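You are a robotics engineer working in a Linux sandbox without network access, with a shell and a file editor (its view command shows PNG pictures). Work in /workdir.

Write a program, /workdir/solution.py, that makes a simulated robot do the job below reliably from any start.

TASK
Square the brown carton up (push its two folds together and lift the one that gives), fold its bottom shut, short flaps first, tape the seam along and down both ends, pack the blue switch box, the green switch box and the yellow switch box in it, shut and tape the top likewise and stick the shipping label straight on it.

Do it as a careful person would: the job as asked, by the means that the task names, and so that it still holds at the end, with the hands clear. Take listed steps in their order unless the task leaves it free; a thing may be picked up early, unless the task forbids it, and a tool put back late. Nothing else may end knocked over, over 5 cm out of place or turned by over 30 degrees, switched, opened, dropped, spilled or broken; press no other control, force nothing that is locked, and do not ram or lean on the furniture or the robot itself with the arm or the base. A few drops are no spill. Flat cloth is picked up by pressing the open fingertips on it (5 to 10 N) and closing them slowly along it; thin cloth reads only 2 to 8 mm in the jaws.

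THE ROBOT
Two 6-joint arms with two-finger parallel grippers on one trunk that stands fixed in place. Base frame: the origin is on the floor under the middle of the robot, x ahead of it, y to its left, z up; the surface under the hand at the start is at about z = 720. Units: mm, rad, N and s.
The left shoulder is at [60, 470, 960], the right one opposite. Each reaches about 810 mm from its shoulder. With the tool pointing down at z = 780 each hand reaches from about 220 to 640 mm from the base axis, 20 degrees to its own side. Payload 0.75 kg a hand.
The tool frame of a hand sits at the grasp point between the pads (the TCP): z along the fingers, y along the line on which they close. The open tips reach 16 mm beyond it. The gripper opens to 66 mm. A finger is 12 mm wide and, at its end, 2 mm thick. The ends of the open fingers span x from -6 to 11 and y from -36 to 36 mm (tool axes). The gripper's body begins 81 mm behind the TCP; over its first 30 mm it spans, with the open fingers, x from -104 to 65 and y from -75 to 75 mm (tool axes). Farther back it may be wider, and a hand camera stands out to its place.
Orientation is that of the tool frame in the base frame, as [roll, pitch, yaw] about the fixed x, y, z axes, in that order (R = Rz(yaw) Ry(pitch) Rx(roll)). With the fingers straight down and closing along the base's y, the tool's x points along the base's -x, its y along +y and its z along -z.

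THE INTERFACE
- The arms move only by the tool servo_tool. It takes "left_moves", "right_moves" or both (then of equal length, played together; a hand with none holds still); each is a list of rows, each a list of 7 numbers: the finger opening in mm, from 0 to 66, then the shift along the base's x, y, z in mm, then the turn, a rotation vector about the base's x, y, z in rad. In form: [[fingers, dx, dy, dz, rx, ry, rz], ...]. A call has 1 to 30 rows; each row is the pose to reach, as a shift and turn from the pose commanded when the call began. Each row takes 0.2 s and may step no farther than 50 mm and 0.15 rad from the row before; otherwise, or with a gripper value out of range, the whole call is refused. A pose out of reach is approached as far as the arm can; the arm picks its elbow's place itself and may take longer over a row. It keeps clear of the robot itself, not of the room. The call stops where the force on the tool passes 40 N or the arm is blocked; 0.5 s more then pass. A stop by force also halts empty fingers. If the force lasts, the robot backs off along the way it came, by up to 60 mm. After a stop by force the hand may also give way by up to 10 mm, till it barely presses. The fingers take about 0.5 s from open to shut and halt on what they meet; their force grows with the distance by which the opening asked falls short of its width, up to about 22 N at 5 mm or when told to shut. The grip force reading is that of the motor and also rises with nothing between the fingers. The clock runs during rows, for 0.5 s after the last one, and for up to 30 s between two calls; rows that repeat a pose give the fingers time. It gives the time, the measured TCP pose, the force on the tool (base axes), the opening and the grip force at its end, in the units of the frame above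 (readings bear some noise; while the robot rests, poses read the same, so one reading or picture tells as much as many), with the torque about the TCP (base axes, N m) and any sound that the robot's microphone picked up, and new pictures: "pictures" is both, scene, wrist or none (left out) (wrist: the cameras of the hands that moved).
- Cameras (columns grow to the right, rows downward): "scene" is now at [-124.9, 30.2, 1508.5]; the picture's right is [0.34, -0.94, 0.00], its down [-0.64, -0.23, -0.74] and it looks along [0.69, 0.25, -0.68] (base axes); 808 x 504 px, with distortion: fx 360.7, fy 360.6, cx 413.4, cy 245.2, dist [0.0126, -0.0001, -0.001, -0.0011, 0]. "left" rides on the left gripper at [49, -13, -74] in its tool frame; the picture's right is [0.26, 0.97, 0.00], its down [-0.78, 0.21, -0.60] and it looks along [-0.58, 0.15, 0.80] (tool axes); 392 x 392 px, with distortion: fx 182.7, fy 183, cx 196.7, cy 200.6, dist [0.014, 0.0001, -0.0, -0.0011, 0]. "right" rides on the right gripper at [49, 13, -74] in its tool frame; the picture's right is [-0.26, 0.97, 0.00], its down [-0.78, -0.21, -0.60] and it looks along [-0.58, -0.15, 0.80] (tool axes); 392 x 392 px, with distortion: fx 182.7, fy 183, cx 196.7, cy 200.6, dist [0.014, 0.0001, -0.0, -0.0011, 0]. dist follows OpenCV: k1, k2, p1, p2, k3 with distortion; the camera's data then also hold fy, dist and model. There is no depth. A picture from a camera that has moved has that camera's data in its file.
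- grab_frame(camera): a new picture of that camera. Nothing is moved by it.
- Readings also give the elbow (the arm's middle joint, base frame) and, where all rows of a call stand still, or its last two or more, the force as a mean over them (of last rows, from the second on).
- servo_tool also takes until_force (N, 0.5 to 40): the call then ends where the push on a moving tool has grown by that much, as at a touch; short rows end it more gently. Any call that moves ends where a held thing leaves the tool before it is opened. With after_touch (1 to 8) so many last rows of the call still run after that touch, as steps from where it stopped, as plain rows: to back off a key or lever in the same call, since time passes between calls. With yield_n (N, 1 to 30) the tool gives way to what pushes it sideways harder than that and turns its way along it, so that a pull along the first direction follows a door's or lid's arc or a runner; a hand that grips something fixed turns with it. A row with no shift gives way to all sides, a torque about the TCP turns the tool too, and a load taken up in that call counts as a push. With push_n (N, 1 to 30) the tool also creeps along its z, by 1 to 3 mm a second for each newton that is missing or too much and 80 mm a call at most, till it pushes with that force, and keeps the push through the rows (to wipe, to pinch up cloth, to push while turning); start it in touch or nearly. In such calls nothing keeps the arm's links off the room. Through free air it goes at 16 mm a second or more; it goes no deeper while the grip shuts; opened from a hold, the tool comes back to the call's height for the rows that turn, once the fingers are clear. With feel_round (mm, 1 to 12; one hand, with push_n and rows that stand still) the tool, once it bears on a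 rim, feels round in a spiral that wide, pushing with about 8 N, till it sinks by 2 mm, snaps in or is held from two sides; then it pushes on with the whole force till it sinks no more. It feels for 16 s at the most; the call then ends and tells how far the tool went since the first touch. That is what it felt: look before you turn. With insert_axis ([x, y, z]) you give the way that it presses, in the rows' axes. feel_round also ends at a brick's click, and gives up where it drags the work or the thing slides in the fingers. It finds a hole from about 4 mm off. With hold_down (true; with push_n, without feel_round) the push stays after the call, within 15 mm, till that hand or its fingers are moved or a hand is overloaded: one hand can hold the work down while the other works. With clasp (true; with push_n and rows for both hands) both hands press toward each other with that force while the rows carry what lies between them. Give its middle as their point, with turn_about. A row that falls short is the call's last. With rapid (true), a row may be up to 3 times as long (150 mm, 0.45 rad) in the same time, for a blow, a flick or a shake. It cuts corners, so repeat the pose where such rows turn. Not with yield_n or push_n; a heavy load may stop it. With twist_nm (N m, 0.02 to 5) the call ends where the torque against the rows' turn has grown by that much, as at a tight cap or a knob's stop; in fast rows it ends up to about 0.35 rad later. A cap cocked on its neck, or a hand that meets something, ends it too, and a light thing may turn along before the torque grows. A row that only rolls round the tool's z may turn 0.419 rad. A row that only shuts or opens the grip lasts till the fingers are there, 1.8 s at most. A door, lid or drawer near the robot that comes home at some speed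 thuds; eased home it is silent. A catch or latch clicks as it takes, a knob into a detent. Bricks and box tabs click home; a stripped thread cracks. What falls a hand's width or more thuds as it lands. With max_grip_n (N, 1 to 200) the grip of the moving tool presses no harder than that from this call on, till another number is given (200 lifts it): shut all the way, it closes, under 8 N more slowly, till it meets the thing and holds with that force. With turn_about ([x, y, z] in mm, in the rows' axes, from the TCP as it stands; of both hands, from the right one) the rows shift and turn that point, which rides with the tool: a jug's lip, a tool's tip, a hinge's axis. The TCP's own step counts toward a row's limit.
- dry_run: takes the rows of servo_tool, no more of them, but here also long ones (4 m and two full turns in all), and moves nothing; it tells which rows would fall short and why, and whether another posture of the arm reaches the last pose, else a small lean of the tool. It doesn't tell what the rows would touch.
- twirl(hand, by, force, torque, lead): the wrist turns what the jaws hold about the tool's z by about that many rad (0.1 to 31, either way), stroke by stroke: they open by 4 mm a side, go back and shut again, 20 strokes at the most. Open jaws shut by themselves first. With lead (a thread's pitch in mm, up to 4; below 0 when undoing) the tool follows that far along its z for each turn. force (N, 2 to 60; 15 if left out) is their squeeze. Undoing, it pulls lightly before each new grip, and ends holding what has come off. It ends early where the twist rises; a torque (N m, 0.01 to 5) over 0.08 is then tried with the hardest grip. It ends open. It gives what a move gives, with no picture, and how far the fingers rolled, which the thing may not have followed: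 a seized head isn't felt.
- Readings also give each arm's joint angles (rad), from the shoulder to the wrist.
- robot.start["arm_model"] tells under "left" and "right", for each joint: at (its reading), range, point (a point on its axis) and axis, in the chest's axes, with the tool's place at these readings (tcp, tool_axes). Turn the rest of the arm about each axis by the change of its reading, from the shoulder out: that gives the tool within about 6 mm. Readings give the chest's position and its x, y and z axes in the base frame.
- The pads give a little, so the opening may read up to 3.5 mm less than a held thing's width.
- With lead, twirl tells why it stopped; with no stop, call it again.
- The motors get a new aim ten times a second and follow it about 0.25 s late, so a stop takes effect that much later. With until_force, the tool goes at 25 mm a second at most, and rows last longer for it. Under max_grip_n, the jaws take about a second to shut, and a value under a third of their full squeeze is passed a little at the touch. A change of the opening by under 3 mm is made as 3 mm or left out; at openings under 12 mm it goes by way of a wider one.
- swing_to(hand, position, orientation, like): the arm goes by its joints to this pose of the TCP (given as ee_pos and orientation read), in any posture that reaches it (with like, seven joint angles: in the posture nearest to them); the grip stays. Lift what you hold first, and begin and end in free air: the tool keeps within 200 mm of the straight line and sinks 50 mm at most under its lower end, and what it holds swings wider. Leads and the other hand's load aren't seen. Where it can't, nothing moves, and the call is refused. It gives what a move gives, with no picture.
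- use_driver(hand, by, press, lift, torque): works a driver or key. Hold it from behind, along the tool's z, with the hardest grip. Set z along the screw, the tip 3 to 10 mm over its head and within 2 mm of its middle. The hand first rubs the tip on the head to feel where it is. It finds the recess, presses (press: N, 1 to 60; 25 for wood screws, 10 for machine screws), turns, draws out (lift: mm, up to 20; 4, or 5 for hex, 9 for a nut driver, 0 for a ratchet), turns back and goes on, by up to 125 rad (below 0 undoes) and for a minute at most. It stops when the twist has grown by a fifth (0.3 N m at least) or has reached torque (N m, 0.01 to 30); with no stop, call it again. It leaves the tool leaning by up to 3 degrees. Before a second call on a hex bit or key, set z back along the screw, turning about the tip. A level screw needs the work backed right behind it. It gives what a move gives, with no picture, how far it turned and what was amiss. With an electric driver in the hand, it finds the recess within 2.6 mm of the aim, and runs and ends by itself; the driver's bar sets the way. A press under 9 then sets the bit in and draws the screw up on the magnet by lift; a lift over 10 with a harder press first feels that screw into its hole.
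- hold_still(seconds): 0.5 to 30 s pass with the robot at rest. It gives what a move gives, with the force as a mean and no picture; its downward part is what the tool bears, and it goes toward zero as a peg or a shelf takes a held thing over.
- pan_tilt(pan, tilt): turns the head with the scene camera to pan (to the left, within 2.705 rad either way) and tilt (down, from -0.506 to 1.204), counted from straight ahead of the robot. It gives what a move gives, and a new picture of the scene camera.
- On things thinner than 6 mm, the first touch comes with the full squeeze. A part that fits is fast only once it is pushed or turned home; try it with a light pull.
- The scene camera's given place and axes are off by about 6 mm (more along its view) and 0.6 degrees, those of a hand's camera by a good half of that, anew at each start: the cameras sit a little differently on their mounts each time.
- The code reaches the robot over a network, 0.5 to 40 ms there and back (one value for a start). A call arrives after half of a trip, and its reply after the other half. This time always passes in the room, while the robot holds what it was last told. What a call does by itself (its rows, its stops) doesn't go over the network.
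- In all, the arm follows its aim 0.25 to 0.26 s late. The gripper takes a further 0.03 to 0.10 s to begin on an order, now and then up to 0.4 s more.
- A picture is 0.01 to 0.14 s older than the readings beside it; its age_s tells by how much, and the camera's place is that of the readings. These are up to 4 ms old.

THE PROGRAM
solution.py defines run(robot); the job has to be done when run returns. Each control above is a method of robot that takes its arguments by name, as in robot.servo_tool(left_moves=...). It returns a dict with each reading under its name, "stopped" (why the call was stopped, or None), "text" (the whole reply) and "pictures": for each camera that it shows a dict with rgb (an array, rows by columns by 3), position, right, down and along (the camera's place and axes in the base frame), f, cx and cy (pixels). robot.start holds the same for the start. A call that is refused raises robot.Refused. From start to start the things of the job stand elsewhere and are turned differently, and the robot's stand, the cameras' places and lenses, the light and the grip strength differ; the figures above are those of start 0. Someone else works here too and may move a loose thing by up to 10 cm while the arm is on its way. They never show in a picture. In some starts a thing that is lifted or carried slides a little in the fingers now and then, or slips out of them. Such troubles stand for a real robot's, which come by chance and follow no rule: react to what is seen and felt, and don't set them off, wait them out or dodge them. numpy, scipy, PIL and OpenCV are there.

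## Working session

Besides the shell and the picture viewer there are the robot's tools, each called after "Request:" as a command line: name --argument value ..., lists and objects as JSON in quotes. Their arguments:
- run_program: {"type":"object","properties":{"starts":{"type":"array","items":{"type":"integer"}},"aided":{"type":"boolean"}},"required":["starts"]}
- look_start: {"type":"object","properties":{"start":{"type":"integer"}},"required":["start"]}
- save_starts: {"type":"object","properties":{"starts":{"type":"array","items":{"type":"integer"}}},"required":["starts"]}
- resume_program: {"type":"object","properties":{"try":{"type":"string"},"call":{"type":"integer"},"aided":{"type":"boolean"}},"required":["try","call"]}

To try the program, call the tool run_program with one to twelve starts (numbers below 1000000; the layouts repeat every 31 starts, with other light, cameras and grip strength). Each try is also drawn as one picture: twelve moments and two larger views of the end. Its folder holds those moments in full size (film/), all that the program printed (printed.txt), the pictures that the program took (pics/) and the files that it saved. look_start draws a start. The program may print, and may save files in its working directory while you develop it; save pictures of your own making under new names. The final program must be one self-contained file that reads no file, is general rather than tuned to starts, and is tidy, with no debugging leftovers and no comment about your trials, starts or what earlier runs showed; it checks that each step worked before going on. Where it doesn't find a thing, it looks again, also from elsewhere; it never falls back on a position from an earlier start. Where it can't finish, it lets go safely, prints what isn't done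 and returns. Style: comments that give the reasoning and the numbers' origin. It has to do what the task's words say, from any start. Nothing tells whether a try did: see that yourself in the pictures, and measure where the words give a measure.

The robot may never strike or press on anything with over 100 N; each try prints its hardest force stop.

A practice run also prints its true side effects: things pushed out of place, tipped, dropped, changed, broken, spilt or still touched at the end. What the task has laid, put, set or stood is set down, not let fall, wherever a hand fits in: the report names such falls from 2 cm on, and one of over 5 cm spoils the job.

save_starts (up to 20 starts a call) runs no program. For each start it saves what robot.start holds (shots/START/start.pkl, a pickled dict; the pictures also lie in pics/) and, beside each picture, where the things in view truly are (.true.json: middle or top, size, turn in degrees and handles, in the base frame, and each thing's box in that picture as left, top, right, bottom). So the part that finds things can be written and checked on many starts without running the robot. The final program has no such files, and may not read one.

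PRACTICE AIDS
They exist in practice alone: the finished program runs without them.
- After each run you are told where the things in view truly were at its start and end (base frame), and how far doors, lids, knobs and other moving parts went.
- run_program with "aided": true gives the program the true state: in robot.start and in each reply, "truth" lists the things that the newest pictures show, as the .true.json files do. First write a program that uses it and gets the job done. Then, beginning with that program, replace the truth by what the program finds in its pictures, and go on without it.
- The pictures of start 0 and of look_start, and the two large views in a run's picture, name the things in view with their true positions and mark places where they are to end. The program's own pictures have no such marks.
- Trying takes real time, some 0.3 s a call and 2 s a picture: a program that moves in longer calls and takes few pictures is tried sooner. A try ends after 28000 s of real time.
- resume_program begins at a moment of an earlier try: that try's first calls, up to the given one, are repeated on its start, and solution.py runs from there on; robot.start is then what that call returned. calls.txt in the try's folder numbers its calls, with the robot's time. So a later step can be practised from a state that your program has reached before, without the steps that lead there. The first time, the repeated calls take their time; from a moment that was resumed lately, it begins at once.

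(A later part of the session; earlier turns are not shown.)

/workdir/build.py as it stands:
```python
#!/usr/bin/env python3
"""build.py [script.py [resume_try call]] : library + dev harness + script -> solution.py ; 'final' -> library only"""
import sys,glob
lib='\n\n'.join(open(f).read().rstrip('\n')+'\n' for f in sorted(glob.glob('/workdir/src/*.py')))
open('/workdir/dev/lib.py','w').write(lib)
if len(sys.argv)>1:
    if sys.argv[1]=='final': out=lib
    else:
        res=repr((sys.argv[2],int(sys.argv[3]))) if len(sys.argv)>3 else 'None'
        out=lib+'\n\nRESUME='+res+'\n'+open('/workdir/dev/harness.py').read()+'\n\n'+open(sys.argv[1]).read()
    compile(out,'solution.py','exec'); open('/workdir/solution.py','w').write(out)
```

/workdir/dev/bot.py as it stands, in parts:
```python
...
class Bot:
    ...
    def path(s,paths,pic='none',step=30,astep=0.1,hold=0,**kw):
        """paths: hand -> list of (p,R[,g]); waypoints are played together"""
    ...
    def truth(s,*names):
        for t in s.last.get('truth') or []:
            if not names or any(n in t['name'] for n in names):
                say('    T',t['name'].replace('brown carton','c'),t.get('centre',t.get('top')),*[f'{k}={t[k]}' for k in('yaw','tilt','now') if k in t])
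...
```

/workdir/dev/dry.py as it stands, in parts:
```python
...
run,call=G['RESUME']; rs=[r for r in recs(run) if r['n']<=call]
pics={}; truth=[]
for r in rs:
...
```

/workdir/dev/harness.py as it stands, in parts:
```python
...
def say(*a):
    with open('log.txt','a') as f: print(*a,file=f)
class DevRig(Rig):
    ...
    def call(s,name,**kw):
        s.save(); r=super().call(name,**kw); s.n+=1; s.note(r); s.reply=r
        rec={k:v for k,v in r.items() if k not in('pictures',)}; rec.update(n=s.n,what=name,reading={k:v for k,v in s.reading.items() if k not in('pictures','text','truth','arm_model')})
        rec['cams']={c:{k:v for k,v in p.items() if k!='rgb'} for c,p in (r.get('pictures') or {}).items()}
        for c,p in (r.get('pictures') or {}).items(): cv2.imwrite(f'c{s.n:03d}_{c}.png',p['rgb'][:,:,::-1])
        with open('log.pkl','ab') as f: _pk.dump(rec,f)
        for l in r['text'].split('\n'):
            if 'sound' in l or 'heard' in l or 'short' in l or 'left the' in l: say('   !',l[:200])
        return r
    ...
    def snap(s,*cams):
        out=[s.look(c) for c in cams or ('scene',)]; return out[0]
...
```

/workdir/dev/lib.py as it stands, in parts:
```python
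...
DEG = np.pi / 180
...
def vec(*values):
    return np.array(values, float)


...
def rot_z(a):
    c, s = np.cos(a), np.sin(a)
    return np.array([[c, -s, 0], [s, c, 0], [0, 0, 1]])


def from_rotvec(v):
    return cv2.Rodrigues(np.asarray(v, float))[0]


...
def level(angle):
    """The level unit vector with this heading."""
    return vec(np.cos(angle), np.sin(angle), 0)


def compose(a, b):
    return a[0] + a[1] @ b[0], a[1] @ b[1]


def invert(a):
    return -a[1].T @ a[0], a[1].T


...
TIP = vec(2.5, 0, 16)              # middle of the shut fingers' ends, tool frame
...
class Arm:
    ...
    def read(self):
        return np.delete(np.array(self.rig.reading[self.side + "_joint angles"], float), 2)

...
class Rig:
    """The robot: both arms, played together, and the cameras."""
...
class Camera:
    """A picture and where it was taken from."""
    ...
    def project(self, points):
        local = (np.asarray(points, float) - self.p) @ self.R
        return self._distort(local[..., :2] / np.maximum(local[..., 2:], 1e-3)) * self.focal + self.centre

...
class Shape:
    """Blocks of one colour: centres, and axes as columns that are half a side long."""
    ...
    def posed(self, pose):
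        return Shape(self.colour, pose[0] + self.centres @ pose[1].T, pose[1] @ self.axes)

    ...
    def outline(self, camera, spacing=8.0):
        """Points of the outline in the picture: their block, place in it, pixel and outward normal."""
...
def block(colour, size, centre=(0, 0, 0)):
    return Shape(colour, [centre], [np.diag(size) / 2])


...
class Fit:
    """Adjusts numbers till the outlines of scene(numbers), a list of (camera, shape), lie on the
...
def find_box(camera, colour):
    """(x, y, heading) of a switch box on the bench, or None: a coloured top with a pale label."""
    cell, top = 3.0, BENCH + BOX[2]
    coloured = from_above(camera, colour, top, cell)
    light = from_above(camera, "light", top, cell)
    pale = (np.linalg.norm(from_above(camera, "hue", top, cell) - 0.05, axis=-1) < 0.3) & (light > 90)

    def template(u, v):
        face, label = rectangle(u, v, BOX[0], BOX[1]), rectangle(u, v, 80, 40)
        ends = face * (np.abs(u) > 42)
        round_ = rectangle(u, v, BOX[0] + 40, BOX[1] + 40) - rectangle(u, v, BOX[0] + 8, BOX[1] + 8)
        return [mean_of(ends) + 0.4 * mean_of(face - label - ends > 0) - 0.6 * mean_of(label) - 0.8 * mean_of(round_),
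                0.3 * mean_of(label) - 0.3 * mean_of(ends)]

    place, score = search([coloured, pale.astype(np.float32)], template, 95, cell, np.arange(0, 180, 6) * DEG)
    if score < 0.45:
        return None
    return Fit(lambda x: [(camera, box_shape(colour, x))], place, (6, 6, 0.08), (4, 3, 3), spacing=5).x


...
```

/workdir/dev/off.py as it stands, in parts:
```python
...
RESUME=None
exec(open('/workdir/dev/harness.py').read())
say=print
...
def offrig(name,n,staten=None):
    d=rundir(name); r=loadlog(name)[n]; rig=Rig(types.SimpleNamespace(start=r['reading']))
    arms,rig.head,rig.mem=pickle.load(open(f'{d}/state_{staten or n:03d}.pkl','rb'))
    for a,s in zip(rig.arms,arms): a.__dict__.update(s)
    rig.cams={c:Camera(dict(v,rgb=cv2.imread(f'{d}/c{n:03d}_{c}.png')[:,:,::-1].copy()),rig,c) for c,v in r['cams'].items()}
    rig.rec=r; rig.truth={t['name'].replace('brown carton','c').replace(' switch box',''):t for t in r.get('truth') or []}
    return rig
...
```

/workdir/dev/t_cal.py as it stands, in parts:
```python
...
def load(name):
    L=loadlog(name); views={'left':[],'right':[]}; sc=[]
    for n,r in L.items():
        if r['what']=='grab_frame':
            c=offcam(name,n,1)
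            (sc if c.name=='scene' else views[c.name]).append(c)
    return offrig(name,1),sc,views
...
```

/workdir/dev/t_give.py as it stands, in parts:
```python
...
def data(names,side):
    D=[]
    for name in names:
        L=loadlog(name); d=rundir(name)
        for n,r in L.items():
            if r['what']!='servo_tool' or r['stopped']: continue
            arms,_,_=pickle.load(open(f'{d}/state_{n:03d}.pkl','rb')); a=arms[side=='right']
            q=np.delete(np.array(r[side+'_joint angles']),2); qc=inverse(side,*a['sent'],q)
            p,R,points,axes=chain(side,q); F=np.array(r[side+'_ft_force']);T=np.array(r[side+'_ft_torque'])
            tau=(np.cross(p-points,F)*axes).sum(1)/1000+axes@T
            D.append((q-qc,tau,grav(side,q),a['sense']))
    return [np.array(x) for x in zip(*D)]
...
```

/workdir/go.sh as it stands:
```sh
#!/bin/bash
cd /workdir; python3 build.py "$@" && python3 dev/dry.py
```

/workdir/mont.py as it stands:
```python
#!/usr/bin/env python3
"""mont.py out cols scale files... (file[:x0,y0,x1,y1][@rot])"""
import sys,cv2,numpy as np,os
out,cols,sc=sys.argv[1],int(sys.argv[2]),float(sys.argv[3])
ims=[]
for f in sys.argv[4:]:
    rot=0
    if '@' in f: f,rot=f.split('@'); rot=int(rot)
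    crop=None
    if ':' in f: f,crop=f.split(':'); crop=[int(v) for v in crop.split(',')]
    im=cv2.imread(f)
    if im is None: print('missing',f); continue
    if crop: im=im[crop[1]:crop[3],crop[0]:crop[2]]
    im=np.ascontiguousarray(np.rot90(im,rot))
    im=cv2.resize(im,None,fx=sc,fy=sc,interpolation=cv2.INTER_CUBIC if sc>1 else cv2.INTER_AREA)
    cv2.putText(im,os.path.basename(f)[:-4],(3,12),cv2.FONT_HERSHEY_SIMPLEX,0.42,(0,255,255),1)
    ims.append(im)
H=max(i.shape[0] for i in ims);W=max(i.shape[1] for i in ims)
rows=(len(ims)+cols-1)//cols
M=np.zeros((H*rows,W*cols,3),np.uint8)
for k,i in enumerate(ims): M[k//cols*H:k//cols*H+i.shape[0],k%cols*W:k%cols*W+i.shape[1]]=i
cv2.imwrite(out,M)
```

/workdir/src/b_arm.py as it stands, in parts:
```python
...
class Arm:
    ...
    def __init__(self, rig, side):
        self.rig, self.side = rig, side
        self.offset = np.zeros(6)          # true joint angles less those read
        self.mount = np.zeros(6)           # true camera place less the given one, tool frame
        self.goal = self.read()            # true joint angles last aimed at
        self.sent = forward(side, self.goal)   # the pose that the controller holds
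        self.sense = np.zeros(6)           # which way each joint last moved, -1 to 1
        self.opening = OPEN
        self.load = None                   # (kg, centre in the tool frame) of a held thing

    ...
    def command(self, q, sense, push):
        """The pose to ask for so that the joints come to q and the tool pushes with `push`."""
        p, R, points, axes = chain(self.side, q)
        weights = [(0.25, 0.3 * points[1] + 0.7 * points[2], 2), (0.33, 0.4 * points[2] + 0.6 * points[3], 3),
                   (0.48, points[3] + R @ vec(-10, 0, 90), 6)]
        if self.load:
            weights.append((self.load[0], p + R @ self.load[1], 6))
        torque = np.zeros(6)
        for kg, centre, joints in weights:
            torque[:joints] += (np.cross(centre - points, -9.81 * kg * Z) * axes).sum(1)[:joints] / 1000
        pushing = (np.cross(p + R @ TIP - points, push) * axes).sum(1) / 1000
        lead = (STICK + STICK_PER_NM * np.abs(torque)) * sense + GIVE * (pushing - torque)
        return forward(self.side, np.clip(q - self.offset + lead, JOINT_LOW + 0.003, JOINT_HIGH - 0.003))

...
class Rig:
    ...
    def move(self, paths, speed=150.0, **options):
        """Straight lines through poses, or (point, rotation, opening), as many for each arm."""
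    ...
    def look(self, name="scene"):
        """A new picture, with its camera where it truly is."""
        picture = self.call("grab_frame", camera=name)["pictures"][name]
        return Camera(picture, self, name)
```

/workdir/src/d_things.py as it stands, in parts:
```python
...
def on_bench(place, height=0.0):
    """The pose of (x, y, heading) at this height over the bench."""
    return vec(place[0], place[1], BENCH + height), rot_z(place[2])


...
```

View /workdir/v/b.png

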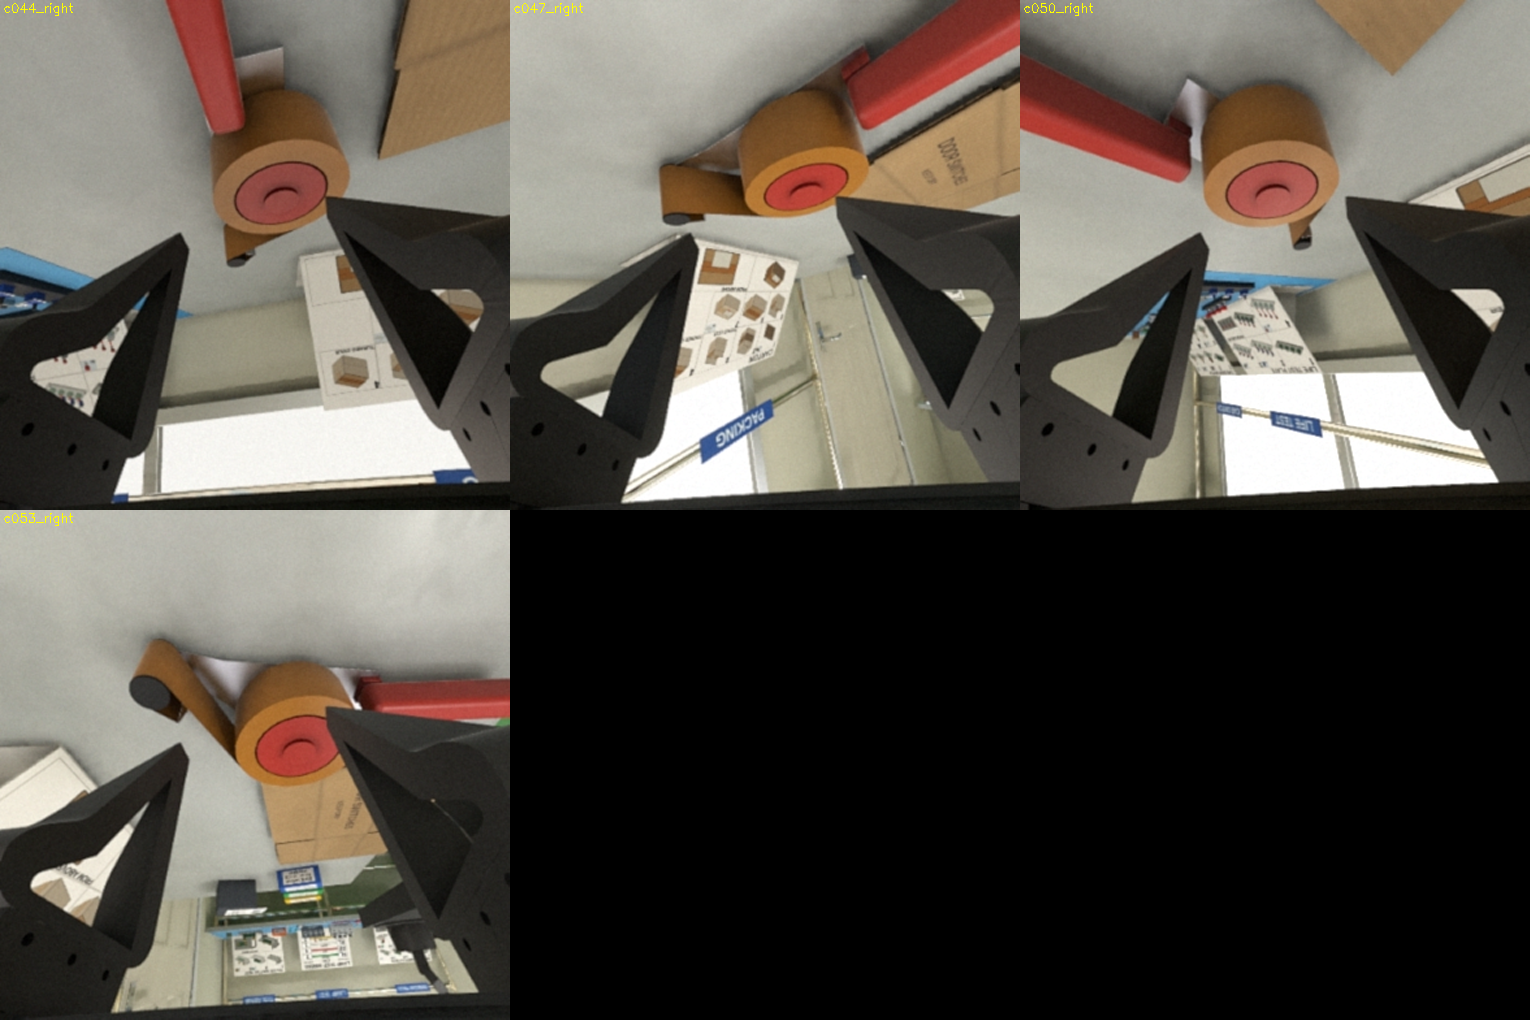

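```bash
cd /workdir; cat dev/off.py; cat > dev/load.py <<'E'
import sys,pickle,glob; sys.path.insert(0,'/workdir/dev')
from lib import *
np.set_printoptions(suppress=True,precision=1,linewidth=200)
_c={}
def recs(run):
    if run not in _c:
        o={}
        with open(glob.glob(f'/workdir/runs/{run}*/log.pkl')[0],'rb') as f:
            while True:
                try: r=pickle.load(f); o[r['n']]=r
                except EOFError: break
        _c[run]=o
    return _c[run]
def rig_at(run,n):
    d=glob.glob(f'/workdir/runs/{run}*')[0]; r=recs(run)[n]
    class B: start=r['reading']
    rig=Rig(B); arms,rig.head,rig.mem=pickle.load(open(f'{d}/state_{n:03d}.pkl','rb'))
    for a,s in zip(rig.arms,arms): a.__dict__.update(s)
    rig.truth={t['name'].replace('brown carton','c').replace(' switch box',''):dict(t,n=n) for t in r.get('truth') or []}; rig.n=n
    return rig
def cam_at(run,n):
    d=glob.glob(f'/workdir/runs/{run}*')[0]; r=recs(run)[n]; rig=rig_at(run,n); (c,p),=r['cams'].items()
    cam=Camera(dict(p,rgb=cv2.imread(f'{d}/c{n:03d}_{c}.png')[:,:,::-1].copy()),rig,c); cam.rig=rig; return cam
def ortho(cam,pose,us,vs,h,sc=3,grid=20):
    U,V=np.meshgrid(np.arange(us[0],us[1],1/sc),np.arange(vs[1],vs[0],-1/sc))
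    px=cam.project(pose[0]+np.stack([U,V,np.full_like(U,h)],-1)@pose[1].T).astype(np.float32)
    im=cv2.remap(np.ascontiguousarray(cam.rgb[:,:,::-1]),px,None,cv2.INTER_CUBIC)
    if grid:
        for u in range(int(np.ceil(us[0]/grid))*grid,us[1],grid):
            for v in range(int(np.ceil(vs[0]/grid))*grid,vs[1],grid): cv2.drawMarker(im,(int((u-us[0])*sc),int((vs[1]-v)*sc)),(0,255,255) if u==0 or v==0 else (255,255,0),cv2.MARKER_CROSS,5)
    return im
def overlay(camera,shapes,sc=2,im=None,col=(255,0,255)):
    if im is None: im=cv2.resize(np.ascontiguousarray(camera.rgb[:,:,::-1]),None,fx=sc,fy=sc,interpolation=cv2.INTER_CUBIC)
    for sh in shapes:
        for u in sh.outline(camera,3)[2]: cv2.circle(im,tuple(int(v) for v in np.round((u+.5)*sc-.5)),0,col,-1)
    return im
def sheet(ims,cols,name='/workdir/v/b.png'):
    h=max(i.shape[0] for i in ims); w=max(i.shape[1] for i in ims); o=np.zeros((h*-(-len(ims)//cols),w*cols,3),np.uint8)
    for k,i in enumerate(ims): o[k//cols*h:k//cols*h+i.shape[0],k%cols*w:k%cols*w+i.shape[1]]=i
    cv2.imwrite(name,o)
E
cat > /tmp/g.py <<'E'
exec(open('/workdir/dev/load.py').read())
pose=(vec(489.6,-430.2,720),rot_z(-5*DEG))
ims=[ortho(cam_at(r,n),pose,(-220,140),(-90,70),h,2) for r,n,h in (('040',53,54),('040',47,54),('018',45,54),('018',47,54),('040',53,3),('040',47,3))]
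sheet(ims,2)
print(cam_at('040',53).rig.truth['red tape gun'])
E
python3 /tmp/g.py
```

```text
"""offline helpers"""
from lib import *
import pickle,glob,json,types
RESUME=None
exec(open('/workdir/dev/harness.py').read())
say=print
def rundir(name): return sorted(glob.glob(f'/workdir/runs/{name}*'))[0]
def loadlog(name):
    d=rundir(name); L={}
    with open(d+'/log.pkl','rb') as f:
        while 1:
            try: r=pickle.load(f); L[r['n']]=r
            except EOFError: return L
def offrig(name,n,staten=None):
    d=rundir(name); r=loadlog(name)[n]; rig=Rig(types.SimpleNamespace(start=r['reading']))
    arms,rig.head,rig.mem=pickle.load(open(f'{d}/state_{staten or n:03d}.pkl','rb'))
    for a,s in zip(rig.arms,arms): a.__dict__.update(s)
    rig.cams={c:Camera(dict(v,rgb=cv2.imread(f'{d}/c{n:03d}_{c}.png')[:,:,::-1].copy()),rig,c) for c,v in r['cams'].items()}
    rig.rec=r; rig.truth={t['name'].replace('brown carton','c').replace(' switch box',''):t for t in r.get('truth') or []}
    return rig
def offcam(name,n,staten=None): return next(iter(offrig(name,n,staten).cams.values()))
{'name': 'red tape gun', 'centre': [449.0, -437.0, 749.0], 'size': [307.0, 125.0, 58.0], 'yaw': -5.0, 'tilt': 0, 'foot_top_z': [720.0, 778.0], 'handles': [[355.0, -446.0, 749.0]], 'n': 53}
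```

View /workdir/v/b.png

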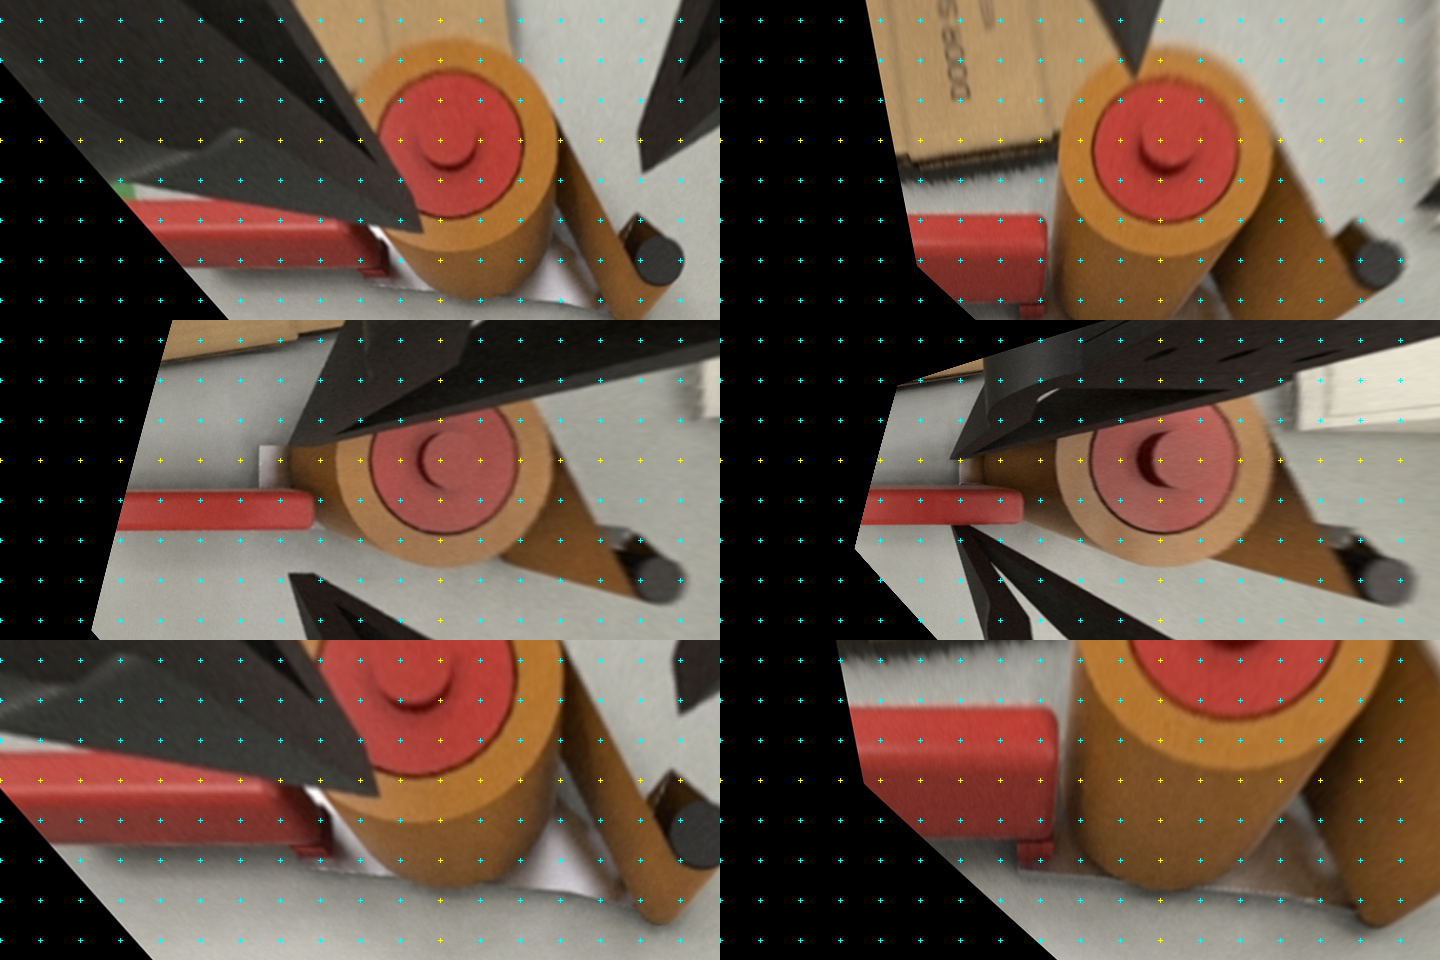

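```bash
cd /workdir; cat >> src/d_things.py <<'E'


def drum(colour, radius, height, centre, sides=16):
    """An upright cylinder, as blocks that make up a polygon."""
    half = np.diag([radius * 0.99, radius * np.tan(np.pi / sides), height / 2])
    return Shape(colour, [centre] * (sides // 2), [rot_z(2 * np.pi * k / sides) @ half for k in range(sides // 2)])
E
python3 build.py; cat > /tmp/g.py <<'E'
exec(open('/workdir/dev/load.py').read())
cams=[cam_at('040',n) for n in (44,47,50,53)]+[cam_at('018',n) for n in (42,45,47)]
def shapes(x):
    pose=on_bench(x[:3]); u0,u1,v,wd,w,h,rh,rr,top=x[3:]
    return [s.posed(pose) for s in (block('red',(u1-u0,wd,h),((u0+u1)/2,v,w)),drum('red',rh,0.5,(0,0,top)),drum('roll',rr,top-4,(0,0,top/2+2)))]
x0=[492,-432,-5*DEG,-188,-65,-23,22,29,34,36,53,54]
f=Fit(lambda x:[(c,s) for c in cams for s in shapes(x)],x0,[4,4,.03,8,5,3,2,2,4,2,2,2],(12,8,5,3,3),spacing=6)
np.set_printoptions(precision=2); print(f.x,f.x[2]/DEG,f.doubt,f.share)
sheet([overlay(c,shapes(f.x)+[drum('roll',12,50,(106,-59,29)).posed(on_bench(f.x[:3]))],1.2) for c in cams if c.name=='right'],3)
E
python3 /tmp/g.py
```

```text
[ 493.   -431.01   -0.08 -185.99  -58.99  -27.36   19.13   27.33   27.77   37.39   51.73   52.82] -4.757300062568535 [0.18 0.16 0.   1.5  0.39 0.4  0.3  0.2  0.57 0.15 0.18 0.17] 0.4915572232645403
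```

View /workdir/v/b.png

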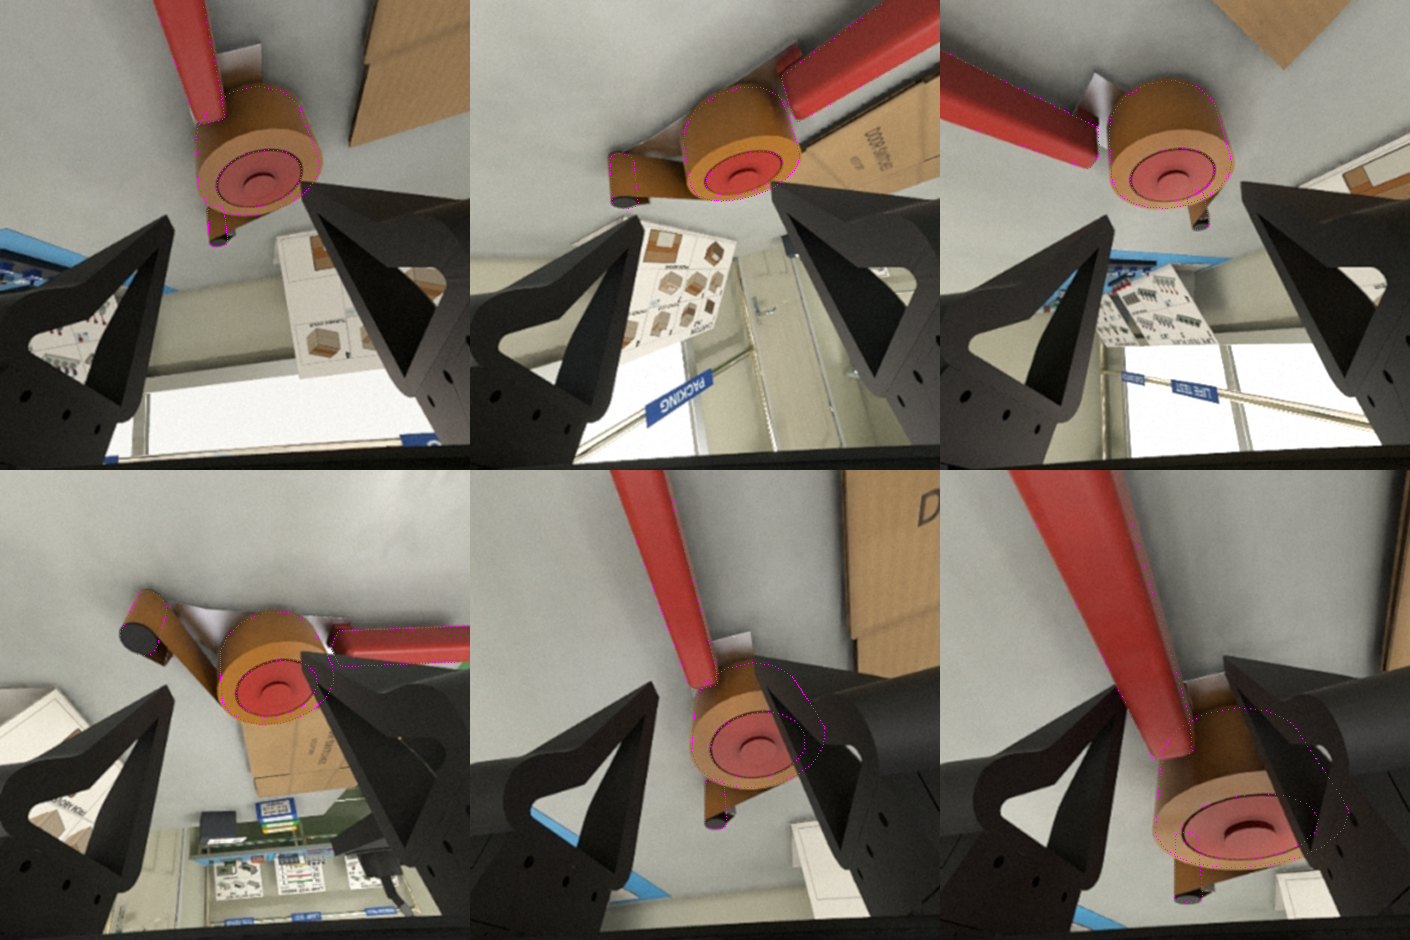

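```bash
cd /workdir; cat >> src/d_things.py <<'E'


# Tape gun frame: origin on the roll's axis, in the plane of the side that it lies on; x from the
# handle toward the roller, z along the roll's axis.
HANDLE = block("red", (127, 19.5, 28), (-122.5, -27.4, 27.5))
GUN = (HANDLE, drum("red", 37.4, 0.5, (0, 0, 53)), drum("roll", 52, 49, (0, 0, 28.5)))
ROLLER, ROLLER_RADIUS = vec(106, -59, 28), 12.0
E
python3 build.py; cat > /tmp/g.py <<'E'
exec(open('/workdir/dev/load.py').read())
np.set_printoptions(precision=1)
def moved(pose,x): return (pose[0]+x[:3],from_rotvec(x[3:])@pose[1])
GR=vec(-86,-27.4,27.5)
def inhand(x): 
    R=from_rotvec(x[3:])@np.diag([-1.,1,-1]); return (x[:3]+vec(2.5,0,6)-R@GR,R)
x=np.zeros(6); ims=[]
mid=vec(400,-236,902+1.75); t=level(82.3*DEG); w=np.cross(Z,t)
for n in (190,195,198,201,204,207,210,213,216):
    c=cam_at('039',n); hand=c.rig.right.pose
    f=Fit(lambda x:[(c,s.posed(compose(hand,inhand(x)))) for s in GUN],x,[4,2,4,.03,.06,.1],(25,18,12,8,5,3),spacing=4); x=f.x
    g=compose(hand,inhand(x)); r=g[0]+g[1]@ROLLER-mid
    print(n,x[:3],x[3:]/DEG,'share %.2f'%f.share,'roller t,w,z',vec(r@t,r@w,r[2]),'phi %.0f'%(np.arctan2(g[1][:,0]@t,-g[1][2,0])/DEG),'axis',vec(g[1][:,2]@t,g[1][2,2])/DEG,c.rig.right.force,c.rig.reading['right_ft_torque'])
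    ims.append(overlay(c,[s.posed(g) for s in GUN+(drum('roll',12,50,ROLLER),)],1))
sheet(ims[1::2],4)
E
python3 /tmp/g.py
```

```text
190 [ 0.   0.7 -2.2] [-0.8 -0.1 -0.5] share 0.16 roller t,w,z [-230.7 -226.5  149.4] phi 96 axis [-0.4 57.3] [-0.4 -0.2 -5.4] [-0.01, 0.21, 0.01]
195 [-0.2 -1.3 -0.3] [-0.2  0.7 -0.8] share 0.30 roller t,w,z [-164.7   -0.6  -56.4] phi 14 axis [ 0.5 -0.4] [-0.7  0.  -1.1] [0.03, 0.14, 0.04]
198 [-0.9 -1.3 -0.6] [ 0.1  1.  -0.6] share 0.30 roller t,w,z [-127.5    3.4  -59.4] phi 12 axis [-1.4 -0.9] [-3.  -4.  -3.2] [-0.35, 0.19, 0.03]
201 [-3.7 -1.2  0.4] [ 0.9  3.  -0.3] share 0.34 roller t,w,z [-126.3   -3.9  -32.8] phi 13 axis [-1.8 -3.6] [-0.2 -1.7 -7.8] [-0.35, 0.03, -0.08]
204 [-3.5 -1.2  0.3] [ 0.9  3.1 -0.4] share 0.34 roller t,w,z [-126.5   -3.6  -13. ] phi 13 axis [-1.6 -3.4] [-0.5 -0.9 -7.3] [-0.38, 0.02, -0.09]
207 [-3.2 -0.7  0.4] [-0.1  1.8 -0.7] share 0.29 roller t,w,z [-127.7    4.7  -13. ] phi 5 axis [-0.6 -0.1] [-1.3 -3.1 -5.1] [-0.22, 0.02, 0.03]
210 [-3.3 -0.8  0.8] [-0.4  1.6 -0.8] share 0.31 roller t,w,z [-128.2    3.3  -13.5] phi -3 axis [1.3 0.7] [-1.6 -3.1 -5.6] [-0.2, 0.1, 0.07]
213 [-4.6 -2.5  2. ] [ 2.2 -0.2 -7. ] share 0.25 roller t,w,z [-126.9    7.3   -8.7] phi -23 axis [0.3 2.8] [-2.5 -8.1 -4.8] [-0.82, 0.25, 0.11]
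216 [-8.4 -4.5  7. ] [  4.7   0.3 -15.1] share 0.20 roller t,w,z [-88.1  -0.5   8.7] phi -39 axis [-3.6  3.5] [-2.8 -2.7  2.3] [-0.45, 0.22, 0.08]
```

View /workdir/v/b.png

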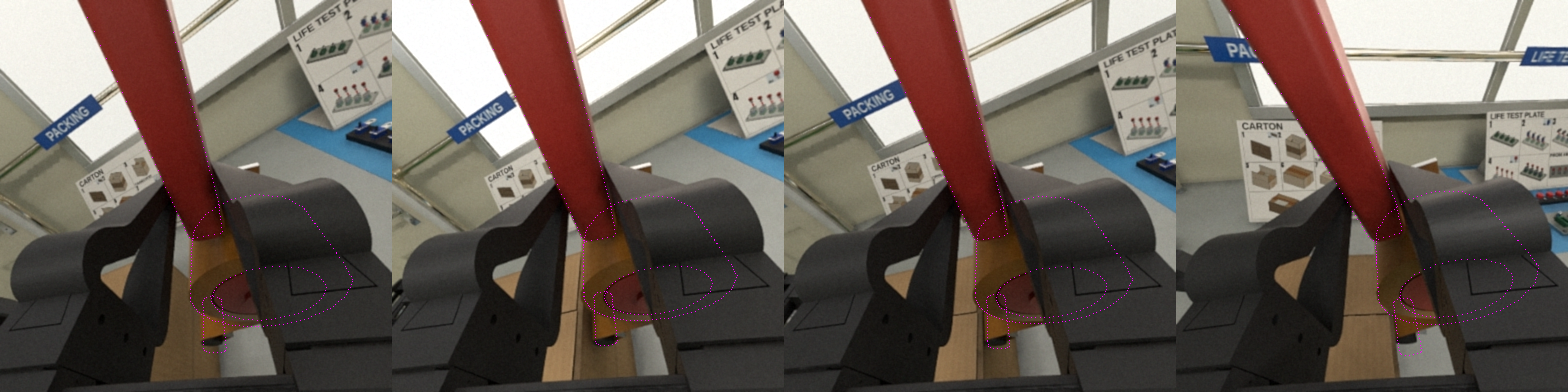

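```bash
cd /workdir; python3 - <<'E'
s=open('src/b_arm.py').read()
s=s.replace('''        self.load = None  ''','''        self.point = TIP                   # where the tool pushes, tool frame
        self.load = None  ''').replace("np.cross(p + R @ TIP - points, push)","np.cross(p + R @ self.point - points, push)")
open('src/b_arm.py','w').write(s)
E
cat > dev/gun.py <<'E'
GR=vec(-86,-27.4,27.5)
def inhand(x):
    R=from_rotvec(x[3:])@np.diag([-1.,1,-1]); return (x[:3]+vec(2.5,0,6)-R@GR,R)
class G:
    def __init__(s,rig,mid,t): s.rig=rig; s.A=rig.right; s.mid=mid; s.t=t; s.w=np.cross(Z,t); s.x=rig.mem.get('gx',np.zeros(6)); s.h=inhand(s.x); s.A.point=s.h[0]+s.h[1]@ROLLER
    def P(s,u,h,phi,w=0):
        f=-Z*np.cos(phi*DEG)+s.t*np.sin(phi*DEG); R=np.column_stack([f,np.cross(s.w,f),s.w])
        return compose((s.mid+s.t*u+Z*h+s.w*w-R@ROLLER,R),invert(s.h))
    def see(s,use=False):
        c=s.rig.look('right'); hand=s.A.pose
        f=Fit(lambda x:[(c,k.posed(compose(hand,inhand(x)))) for k in GUN],s.x,[3,2,3,.02,.04,.1],(25,18,12,8,5,3),spacing=4); x=f.x
        g=compose(hand,inhand(x)); r=g[0]+g[1]@ROLLER-s.mid
        say('      gun',x[:3],x[3:]/DEG,'roller',vec(r@s.t,r@s.w,r[2]),'phi %.0f'%(np.arctan2(g[1][:,0]@s.t,-g[1][2,0])/DEG),'M %.2f'%(np.dot(s.rig.reading['right_ft_torque'],s.w)))
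        if use: s.x=s.rig.mem['gx']=x; s.h=inhand(x); s.A.point=s.h[0]+s.h[1]@ROLLER
E
cat dev/gun.py - > dev/s16.py <<'E'
def main(rig):
    L,A=rig.arms; t=level(82.3*DEG); g=G(rig,vec(400,-236,903.75),t); g.see(True); P=g.P
    rig.move({A:[P(-140,-55,30)]},80); g.see()
    for N in (0,1,2,4,6):
        rig.move({A:[P(-126,-55,30)]},25,push={A:t*N},rest=2); say('N',N); g.see()
        rig.move({A:[P(-126,-35,30)]},40,push={A:t*N}); g.see()
        rig.move({A:[P(-150,-15,30)]},60); g.see()
        if 'rip' in rig.last: break
        rig.move({A:[P(-140,-55,30)]},80)
    rig.snap()
E
sed -i "s/s.save(); r=super().call(name,\*\*kw); s.n+=1;/s.save(); r=super().call(name,**kw); s.n+=1; s.last=r['text'] if name=='servo_tool' else getattr(s,'last','');/" dev/harness.py; ./go.sh dev/s16.py 039_start1 194 | grep -v gun
```

```text
N 0
N 1
N 2
N 4
N 6
  File "solution.py", line 885, in main
  File "solution.py", line 806, in snap
  File "solution.py", line 334, in look
  File "solution.py", line 783, in call
AttributeError: 'NoneType' object has no attribute 'items'
```

Request:
resume_program --try "039_start1" --call 194 --aided true

```text
start 1: the program ran to its end; ended at 232 s after 7 calls; force stops 0; side effects: ship carton back bottom is still touched; ship carton front bottom is still touched; ship gun is still touched; picture: runs/041_start1/film.png
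truly, at the start (base frame, mm): blue switch box middle [446.0, 123.0, 743.0], turned 10.0 degrees; brown carton inside top [331.0, -77.0, 803.0], turned -87.0 degrees; green switch box middle [434.0, 207.0, 743.0], turned 2.0 degrees; yellow switch box middle [428.0, 296.0, 743.0], turned 9.0 degrees; shipping label middle [609.0, 221.0, 795.0], turned -105.0 degrees; brown carton left wall middle [373.0, -44.0, 728.0], turned to 2.0 degrees (shut 90.0, open 0.0); brown carton left bottom flap middle [286.0, -49.0, 728.0], turned to 0.0 degrees (shut 90.0, open 0.0); brown carton front bottom flap middle [284.0, -80.0, 722.0], turned to 0.0 degrees (shut 90.0, open 0.0); brown carton left top flap middle [461.0, -39.0, 728.0], turned to 0.0 degrees (shut 90.0, open 0.0); brown carton front top flap middle [466.0, -69.0, 722.0], turned to 0.0 degrees (shut 90.0, open 0.0); brown carton back wall middle [385.0, -234.0, 731.0], turned to 178.0 degrees (shut 90.0, open 0.0); brown carton back bottom flap middle [293.0, -239.0, 731.0], turned to 0.0 degrees (shut 90.0, open 0.0); brown carton back top flap middle [476.0, -229.0, 731.0], turned to 0.0 degrees (shut 90.0, open 0.0); label feeder middle [634.0, 214.0, 757.0], turned -105.0 degrees
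truly, at the end (base frame, mm): brown carton middle [315.0, -226.0, 851.0], turned -98.0 degrees; blue switch box middle [446.0, 123.0, 743.0], turned 10.0 degrees; brown carton inside top [396.0, -237.0, 896.0], turned -98.0 degrees; green switch box middle [434.0, 207.0, 743.0], turned 2.0 degrees; yellow switch box middle [428.0, 296.0, 743.0], turned 9.0 degrees; shipping label middle [609.0, 221.0, 795.0], turned -105.0 degrees; brown carton left bottom flap middle [406.0, -166.0, 898.0], turned to 90.0 degrees (shut 90.0, open 0.0); brown carton left wall middle [411.0, -126.0, 851.0], turned to 90.4 degrees (shut 90.0, open 0.0); red tape gun middle [363.0, -475.0, 965.0], turned 76.0 degrees; brown carton front bottom flap middle [355.0, -232.0, 902.0], turned to 90.3 degrees (shut 90.0, open 0.0); brown carton back bottom flap middle [437.0, -241.0, 902.0], turned to 90.3 degrees (shut 90.0, open 0.0); brown carton back wall middle [477.0, -246.0, 851.0], turned to 89.6 degrees (shut 90.0, open 0.0); brown carton right bottom flap middle [386.0, -307.0, 898.0], turned to 90.0 degrees (shut 90.0, open 0.0); brown carton left top flap middle [411.0, -126.0, 764.0], turned to -0.0 degrees (shut 90.0, open 0.0); brown carton front top flap middle [314.0, -226.0, 760.0], turned to -1.2 degrees (shut 90.0, open 0.0); brown carton right wall middle [382.0, -347.0, 851.0], turned to 90.4 degrees (shut 90.0, open 0.0)
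truly, parts that move: brown carton left wall turns from 90 (shut) to 0 (open) degrees: 2 at the start, 2 to 90.4 on the way, 90.4 at the end; brown carton left bottom flap turns from 90 (shut) to 0 (open) degrees: 0 at the start, 0 to 90 on the way, 90 at the end; brown carton front bottom flap turns from 90 (shut) to 0 (open) degrees: 0 at the start, 0 to 90.3 on the way, 90.3 at the end; brown carton left top flap turns from 90 (shut) to 0 (open) degrees: 0 at the start, 0 to 0 on the way, -0 at the end; brown carton front top flap turns from 90 (shut) to 0 (open) degrees: 0 at the start, -1.2 to 0 on the way, -1.2 at the end; brown carton back wall turns from 90 (shut) to 0 (open) degrees: 178 at the start, 89.6 to 178 on the way, 89.6 at the end; brown carton back bottom flap turns from 90 (shut) to 0 (open) degrees: 0 at the start, 0 to 90.3 on the way, 90.3 at the end; brown carton back top flap turns from 90 (shut) to 0 (open) degrees: 0 at the start, 0 to 0 on the way, 0 at the end
```

```bash
cd /workdir; cat runs/041*/log.txt
```

```text
      gun [-0.4 -1.4 -0.4] [-0.1  0.7 -0.8] roller [-164.6   -0.6  -56.5] phi 14 M -0.00
#196 R 375 -500 998 e 0 0 -1 a -1 0 0 F -0 1 -2 w22 |  
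      gun [-2.1 -1.2 -0.3] [ 1.2  2.9 -0.2] roller [-139.4   -6.1  -57.8] phi 30 M 0.08
#198 R 377 -487 998 e -0 -2 -1 a -1 0 -0 F -3 -1 -2 w22 |  
N 0
      gun [-3.4 -1.5 -0.6] [ 1.4  3.1 -0.2] roller [-125.9   -7.3  -58.2] phi 30 M 0.13
#200 R 377 -487 1020 e -0 -1 2 a -1 -0 -0 F 0 -1 -8 w22 |  
      gun [-2.5 -0.9 -0.7] [ 1.3  2.9 -0.4] roller [-127.    -6.9  -35.7] phi 30 M 0.17
  File "solution.py", line 882, in main
  File "solution.py", line 306, in move
  File "solution.py", line 211, in solve
<run_path>.Failed: the right hand cannot reach [ 358. -506. 1037.]

real time 12 cpu 1
```

```bash
cd /workdir; cat dev/gun.py - > dev/s16.py <<'E'
def main(rig):
    L,A=rig.arms; t=level(82.3*DEG); g=G(rig,vec(400,-236,903.75),t); g.see(True); P=g.P
    rig.move({A:[P(-140,-55,15)]},80)
    for N in (0,1.5,3,5):
        rig.move({A:[P(-126,-55,15)]},25,push={A:t*N},rest=2); say('N',N); g.see()
        rig.move({A:[P(-126,-25,15)]},60,push={A:t*N}); g.see(); rip='rip' in rig.last
        rig.move({A:[P(-150,20,10)]},100); g.see()
        if rip or 'rip' in rig.last: break
        rig.move({A:[P(-140,-55,15)]},80)
    else:
        for N in (0,2,4,8):
            rig.move({A:[P(-95,30,5),P(-95,12,5)]},40,push={A:-Z*N},rest=2); say('top N',N); g.see()
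            rig.move({A:[P(-60,12,5)]},60,push={A:-Z*N}); g.see(); rip='rip' in rig.last
            rig.move({A:[P(-50,50,5)]},100); g.see()
            if rip or 'rip' in rig.last: break
    rig.snap('scene','left')
E
sed -i "s/^pics={}; truth=\[\]/c0=cv2.imread('\/workdir\/runs\/040_start1\/c044_right.png'); r0=recs('040_start1'); pics={'scene':dict(recs('038_start1')[2]['cams']['scene'],rgb=np.zeros((504,808,3),np.uint8))}; pics['left']=pics['right']=dict([r for r in r0 if r['n']==44][0]['cams']['right'],rgb=c0*0); truth=[]/" dev/dry.py; ./go.sh dev/s16.py 039_start1 194 | grep -v gun
```

```text
N 0
N 1.5
N 3
N 5
top N 0
top N 2
top N 4
top N 8
```

Request:
resume_program --try "039_start1" --call 194 --aided false

```text
start 1: the program ran to its end; ended at 233 s after 10 calls; force stops 0; side effects: ship carton back bottom is still touched; ship carton front bottom is still touched; ship gun is still touched; picture: runs/042_start1/film.png
truly, at the start (base frame, mm): blue switch box middle [446.0, 123.0, 743.0], turned 10.0 degrees; brown carton inside top [331.0, -77.0, 803.0], turned -87.0 degrees; green switch box middle [434.0, 207.0, 743.0], turned 2.0 degrees; yellow switch box middle [428.0, 296.0, 743.0], turned 9.0 degrees; shipping label middle [609.0, 221.0, 795.0], turned -105.0 degrees; brown carton left wall middle [373.0, -44.0, 728.0], turned to 2.0 degrees (shut 90.0, open 0.0); brown carton left bottom flap middle [286.0, -49.0, 728.0], turned to 0.0 degrees (shut 90.0, open 0.0); brown carton front bottom flap middle [284.0, -80.0, 722.0], turned to 0.0 degrees (shut 90.0, open 0.0); brown carton left top flap middle [461.0, -39.0, 728.0], turned to 0.0 degrees (shut 90.0, open 0.0); brown carton front top flap middle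 [466.0, -69.0, 722.0], turned to 0.0 degrees (shut 90.0, open 0.0); brown carton back wall middle [385.0, -234.0, 731.0], turned to 178.0 degrees (shut 90.0, open 0.0); brown carton back bottom flap middle [293.0, -239.0, 731.0], turned to 0.0 degrees (shut 90.0, open 0.0); brown carton back top flap middle [476.0, -229.0, 731.0], turned to 0.0 degrees (shut 90.0, open 0.0); label feeder middle [634.0, 214.0, 757.0], turned -105.0 degrees
truly, at the end (base frame, mm): brown carton middle [315.0, -226.0, 851.0], turned -98.0 degrees; blue switch box middle [446.0, 123.0, 743.0], turned 10.0 degrees; brown carton inside top [396.0, -237.0, 896.0], turned -98.0 degrees; green switch box middle [434.0, 207.0, 743.0], turned 2.0 degrees; yellow switch box middle [428.0, 296.0, 743.0], turned 9.0 degrees; shipping label middle [609.0, 221.0, 795.0], turned -105.0 degrees; brown carton left bottom flap middle [406.0, -166.0, 898.0], turned to 90.0 degrees (shut 90.0, open 0.0); brown carton left wall middle [411.0, -126.0, 851.0], turned to 90.4 degrees (shut 90.0, open 0.0); red tape gun middle [365.0, -456.0, 1053.0], turned 66.0 degrees; brown carton front bottom flap middle [355.0, -232.0, 902.0], turned to 90.3 degrees (shut 90.0, open 0.0); brown carton back bottom flap middle [437.0, -241.0, 902.0], turned to 90.3 degrees (shut 90.0, open 0.0); brown carton back wall middle [477.0, -246.0, 851.0], turned to 89.6 degrees (shut 90.0, open 0.0); brown carton right bottom flap middle [386.0, -307.0, 898.0], turned to 90.0 degrees (shut 90.0, open 0.0); brown carton left top flap middle [411.0, -126.0, 764.0], turned to -0.0 degrees (shut 90.0, open 0.0); brown carton front top flap middle [314.0, -226.0, 760.0], turned to -1.2 degrees (shut 90.0, open 0.0); brown carton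 right wall middle [382.0, -347.0, 851.0], turned to 90.4 degrees (shut 90.0, open 0.0)
truly, parts that move: brown carton left wall turns from 90 (shut) to 0 (open) degrees: 2 at the start, 2 to 90.4 on the way, 90.4 at the end; brown carton left bottom flap turns from 90 (shut) to 0 (open) degrees: 0 at the start, 0 to 90 on the way, 90 at the end; brown carton front bottom flap turns from 90 (shut) to 0 (open) degrees: 0 at the start, 0 to 90.3 on the way, 90.3 at the end; brown carton left top flap turns from 90 (shut) to 0 (open) degrees: 0 at the start, 0 to 0 on the way, -0 at the end; brown carton front top flap turns from 90 (shut) to 0 (open) degrees: 0 at the start, -1.2 to 0 on the way, -1.2 at the end; brown carton back wall turns from 90 (shut) to 0 (open) degrees: 178 at the start, 89.6 to 178 on the way, 89.6 at the end; brown carton back bottom flap turns from 90 (shut) to 0 (open) degrees: 0 at the start, 0 to 90.3 on the way, 90.3 at the end; brown carton back top flap turns from 90 (shut) to 0 (open) degrees: 0 at the start, 0 to 0 on the way, 0 at the end
```

```bash
cd /workdir; cat runs/042*/log.txt; python3 mont.py v/b.png 3 1.3 $(ls runs/042*/c*_right.png | tail -1) $(ls runs/042*/c*_left.png | tail -1)@180 $(ls runs/042*/c*_scene.png | tail -1):330,50,722,400
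```

```text
      gun [-0.5 -1.4 -0.4] [-0.1  0.7 -0.7] roller [-164.5   -0.6  -56.5] phi 14 M -0.00
#196 R 382 -460 1025 e 1 -3 -1 a -0 0 -0 F -3 -1 -3 w22 |  
#197 R 382 -445 1025 e -1 -2 -1 a -0 0 -0 F -2 -2 -4 w22 |  
N 0
      gun [-0.8 -1.8 -0.6] [ 0.1  0.9 -0.6] roller [-127.8   -0.2  -56.2] phi 15 M 0.02
#199 R 382 -445 1057 e -1 -2 1 a -0 -0 0 F 0 -0 -7 w22 |  
      gun [-2.7 -1.3 -0.6] [ 0.7  1.9 -0.7] roller [-127.7   -4.   -26. ] phi 15 M 0.11
#201 R 381 -451 1109 e -1 0 2 a 0 -1 -0 F 0 2 -6 w22 |  
      gun [-2.8 -1.1  0.2] [ 0.2  1.5 -0.7] roller [-148.5   -3.8   19.7] phi 10 M 0.00
real time 16 cpu 1
```

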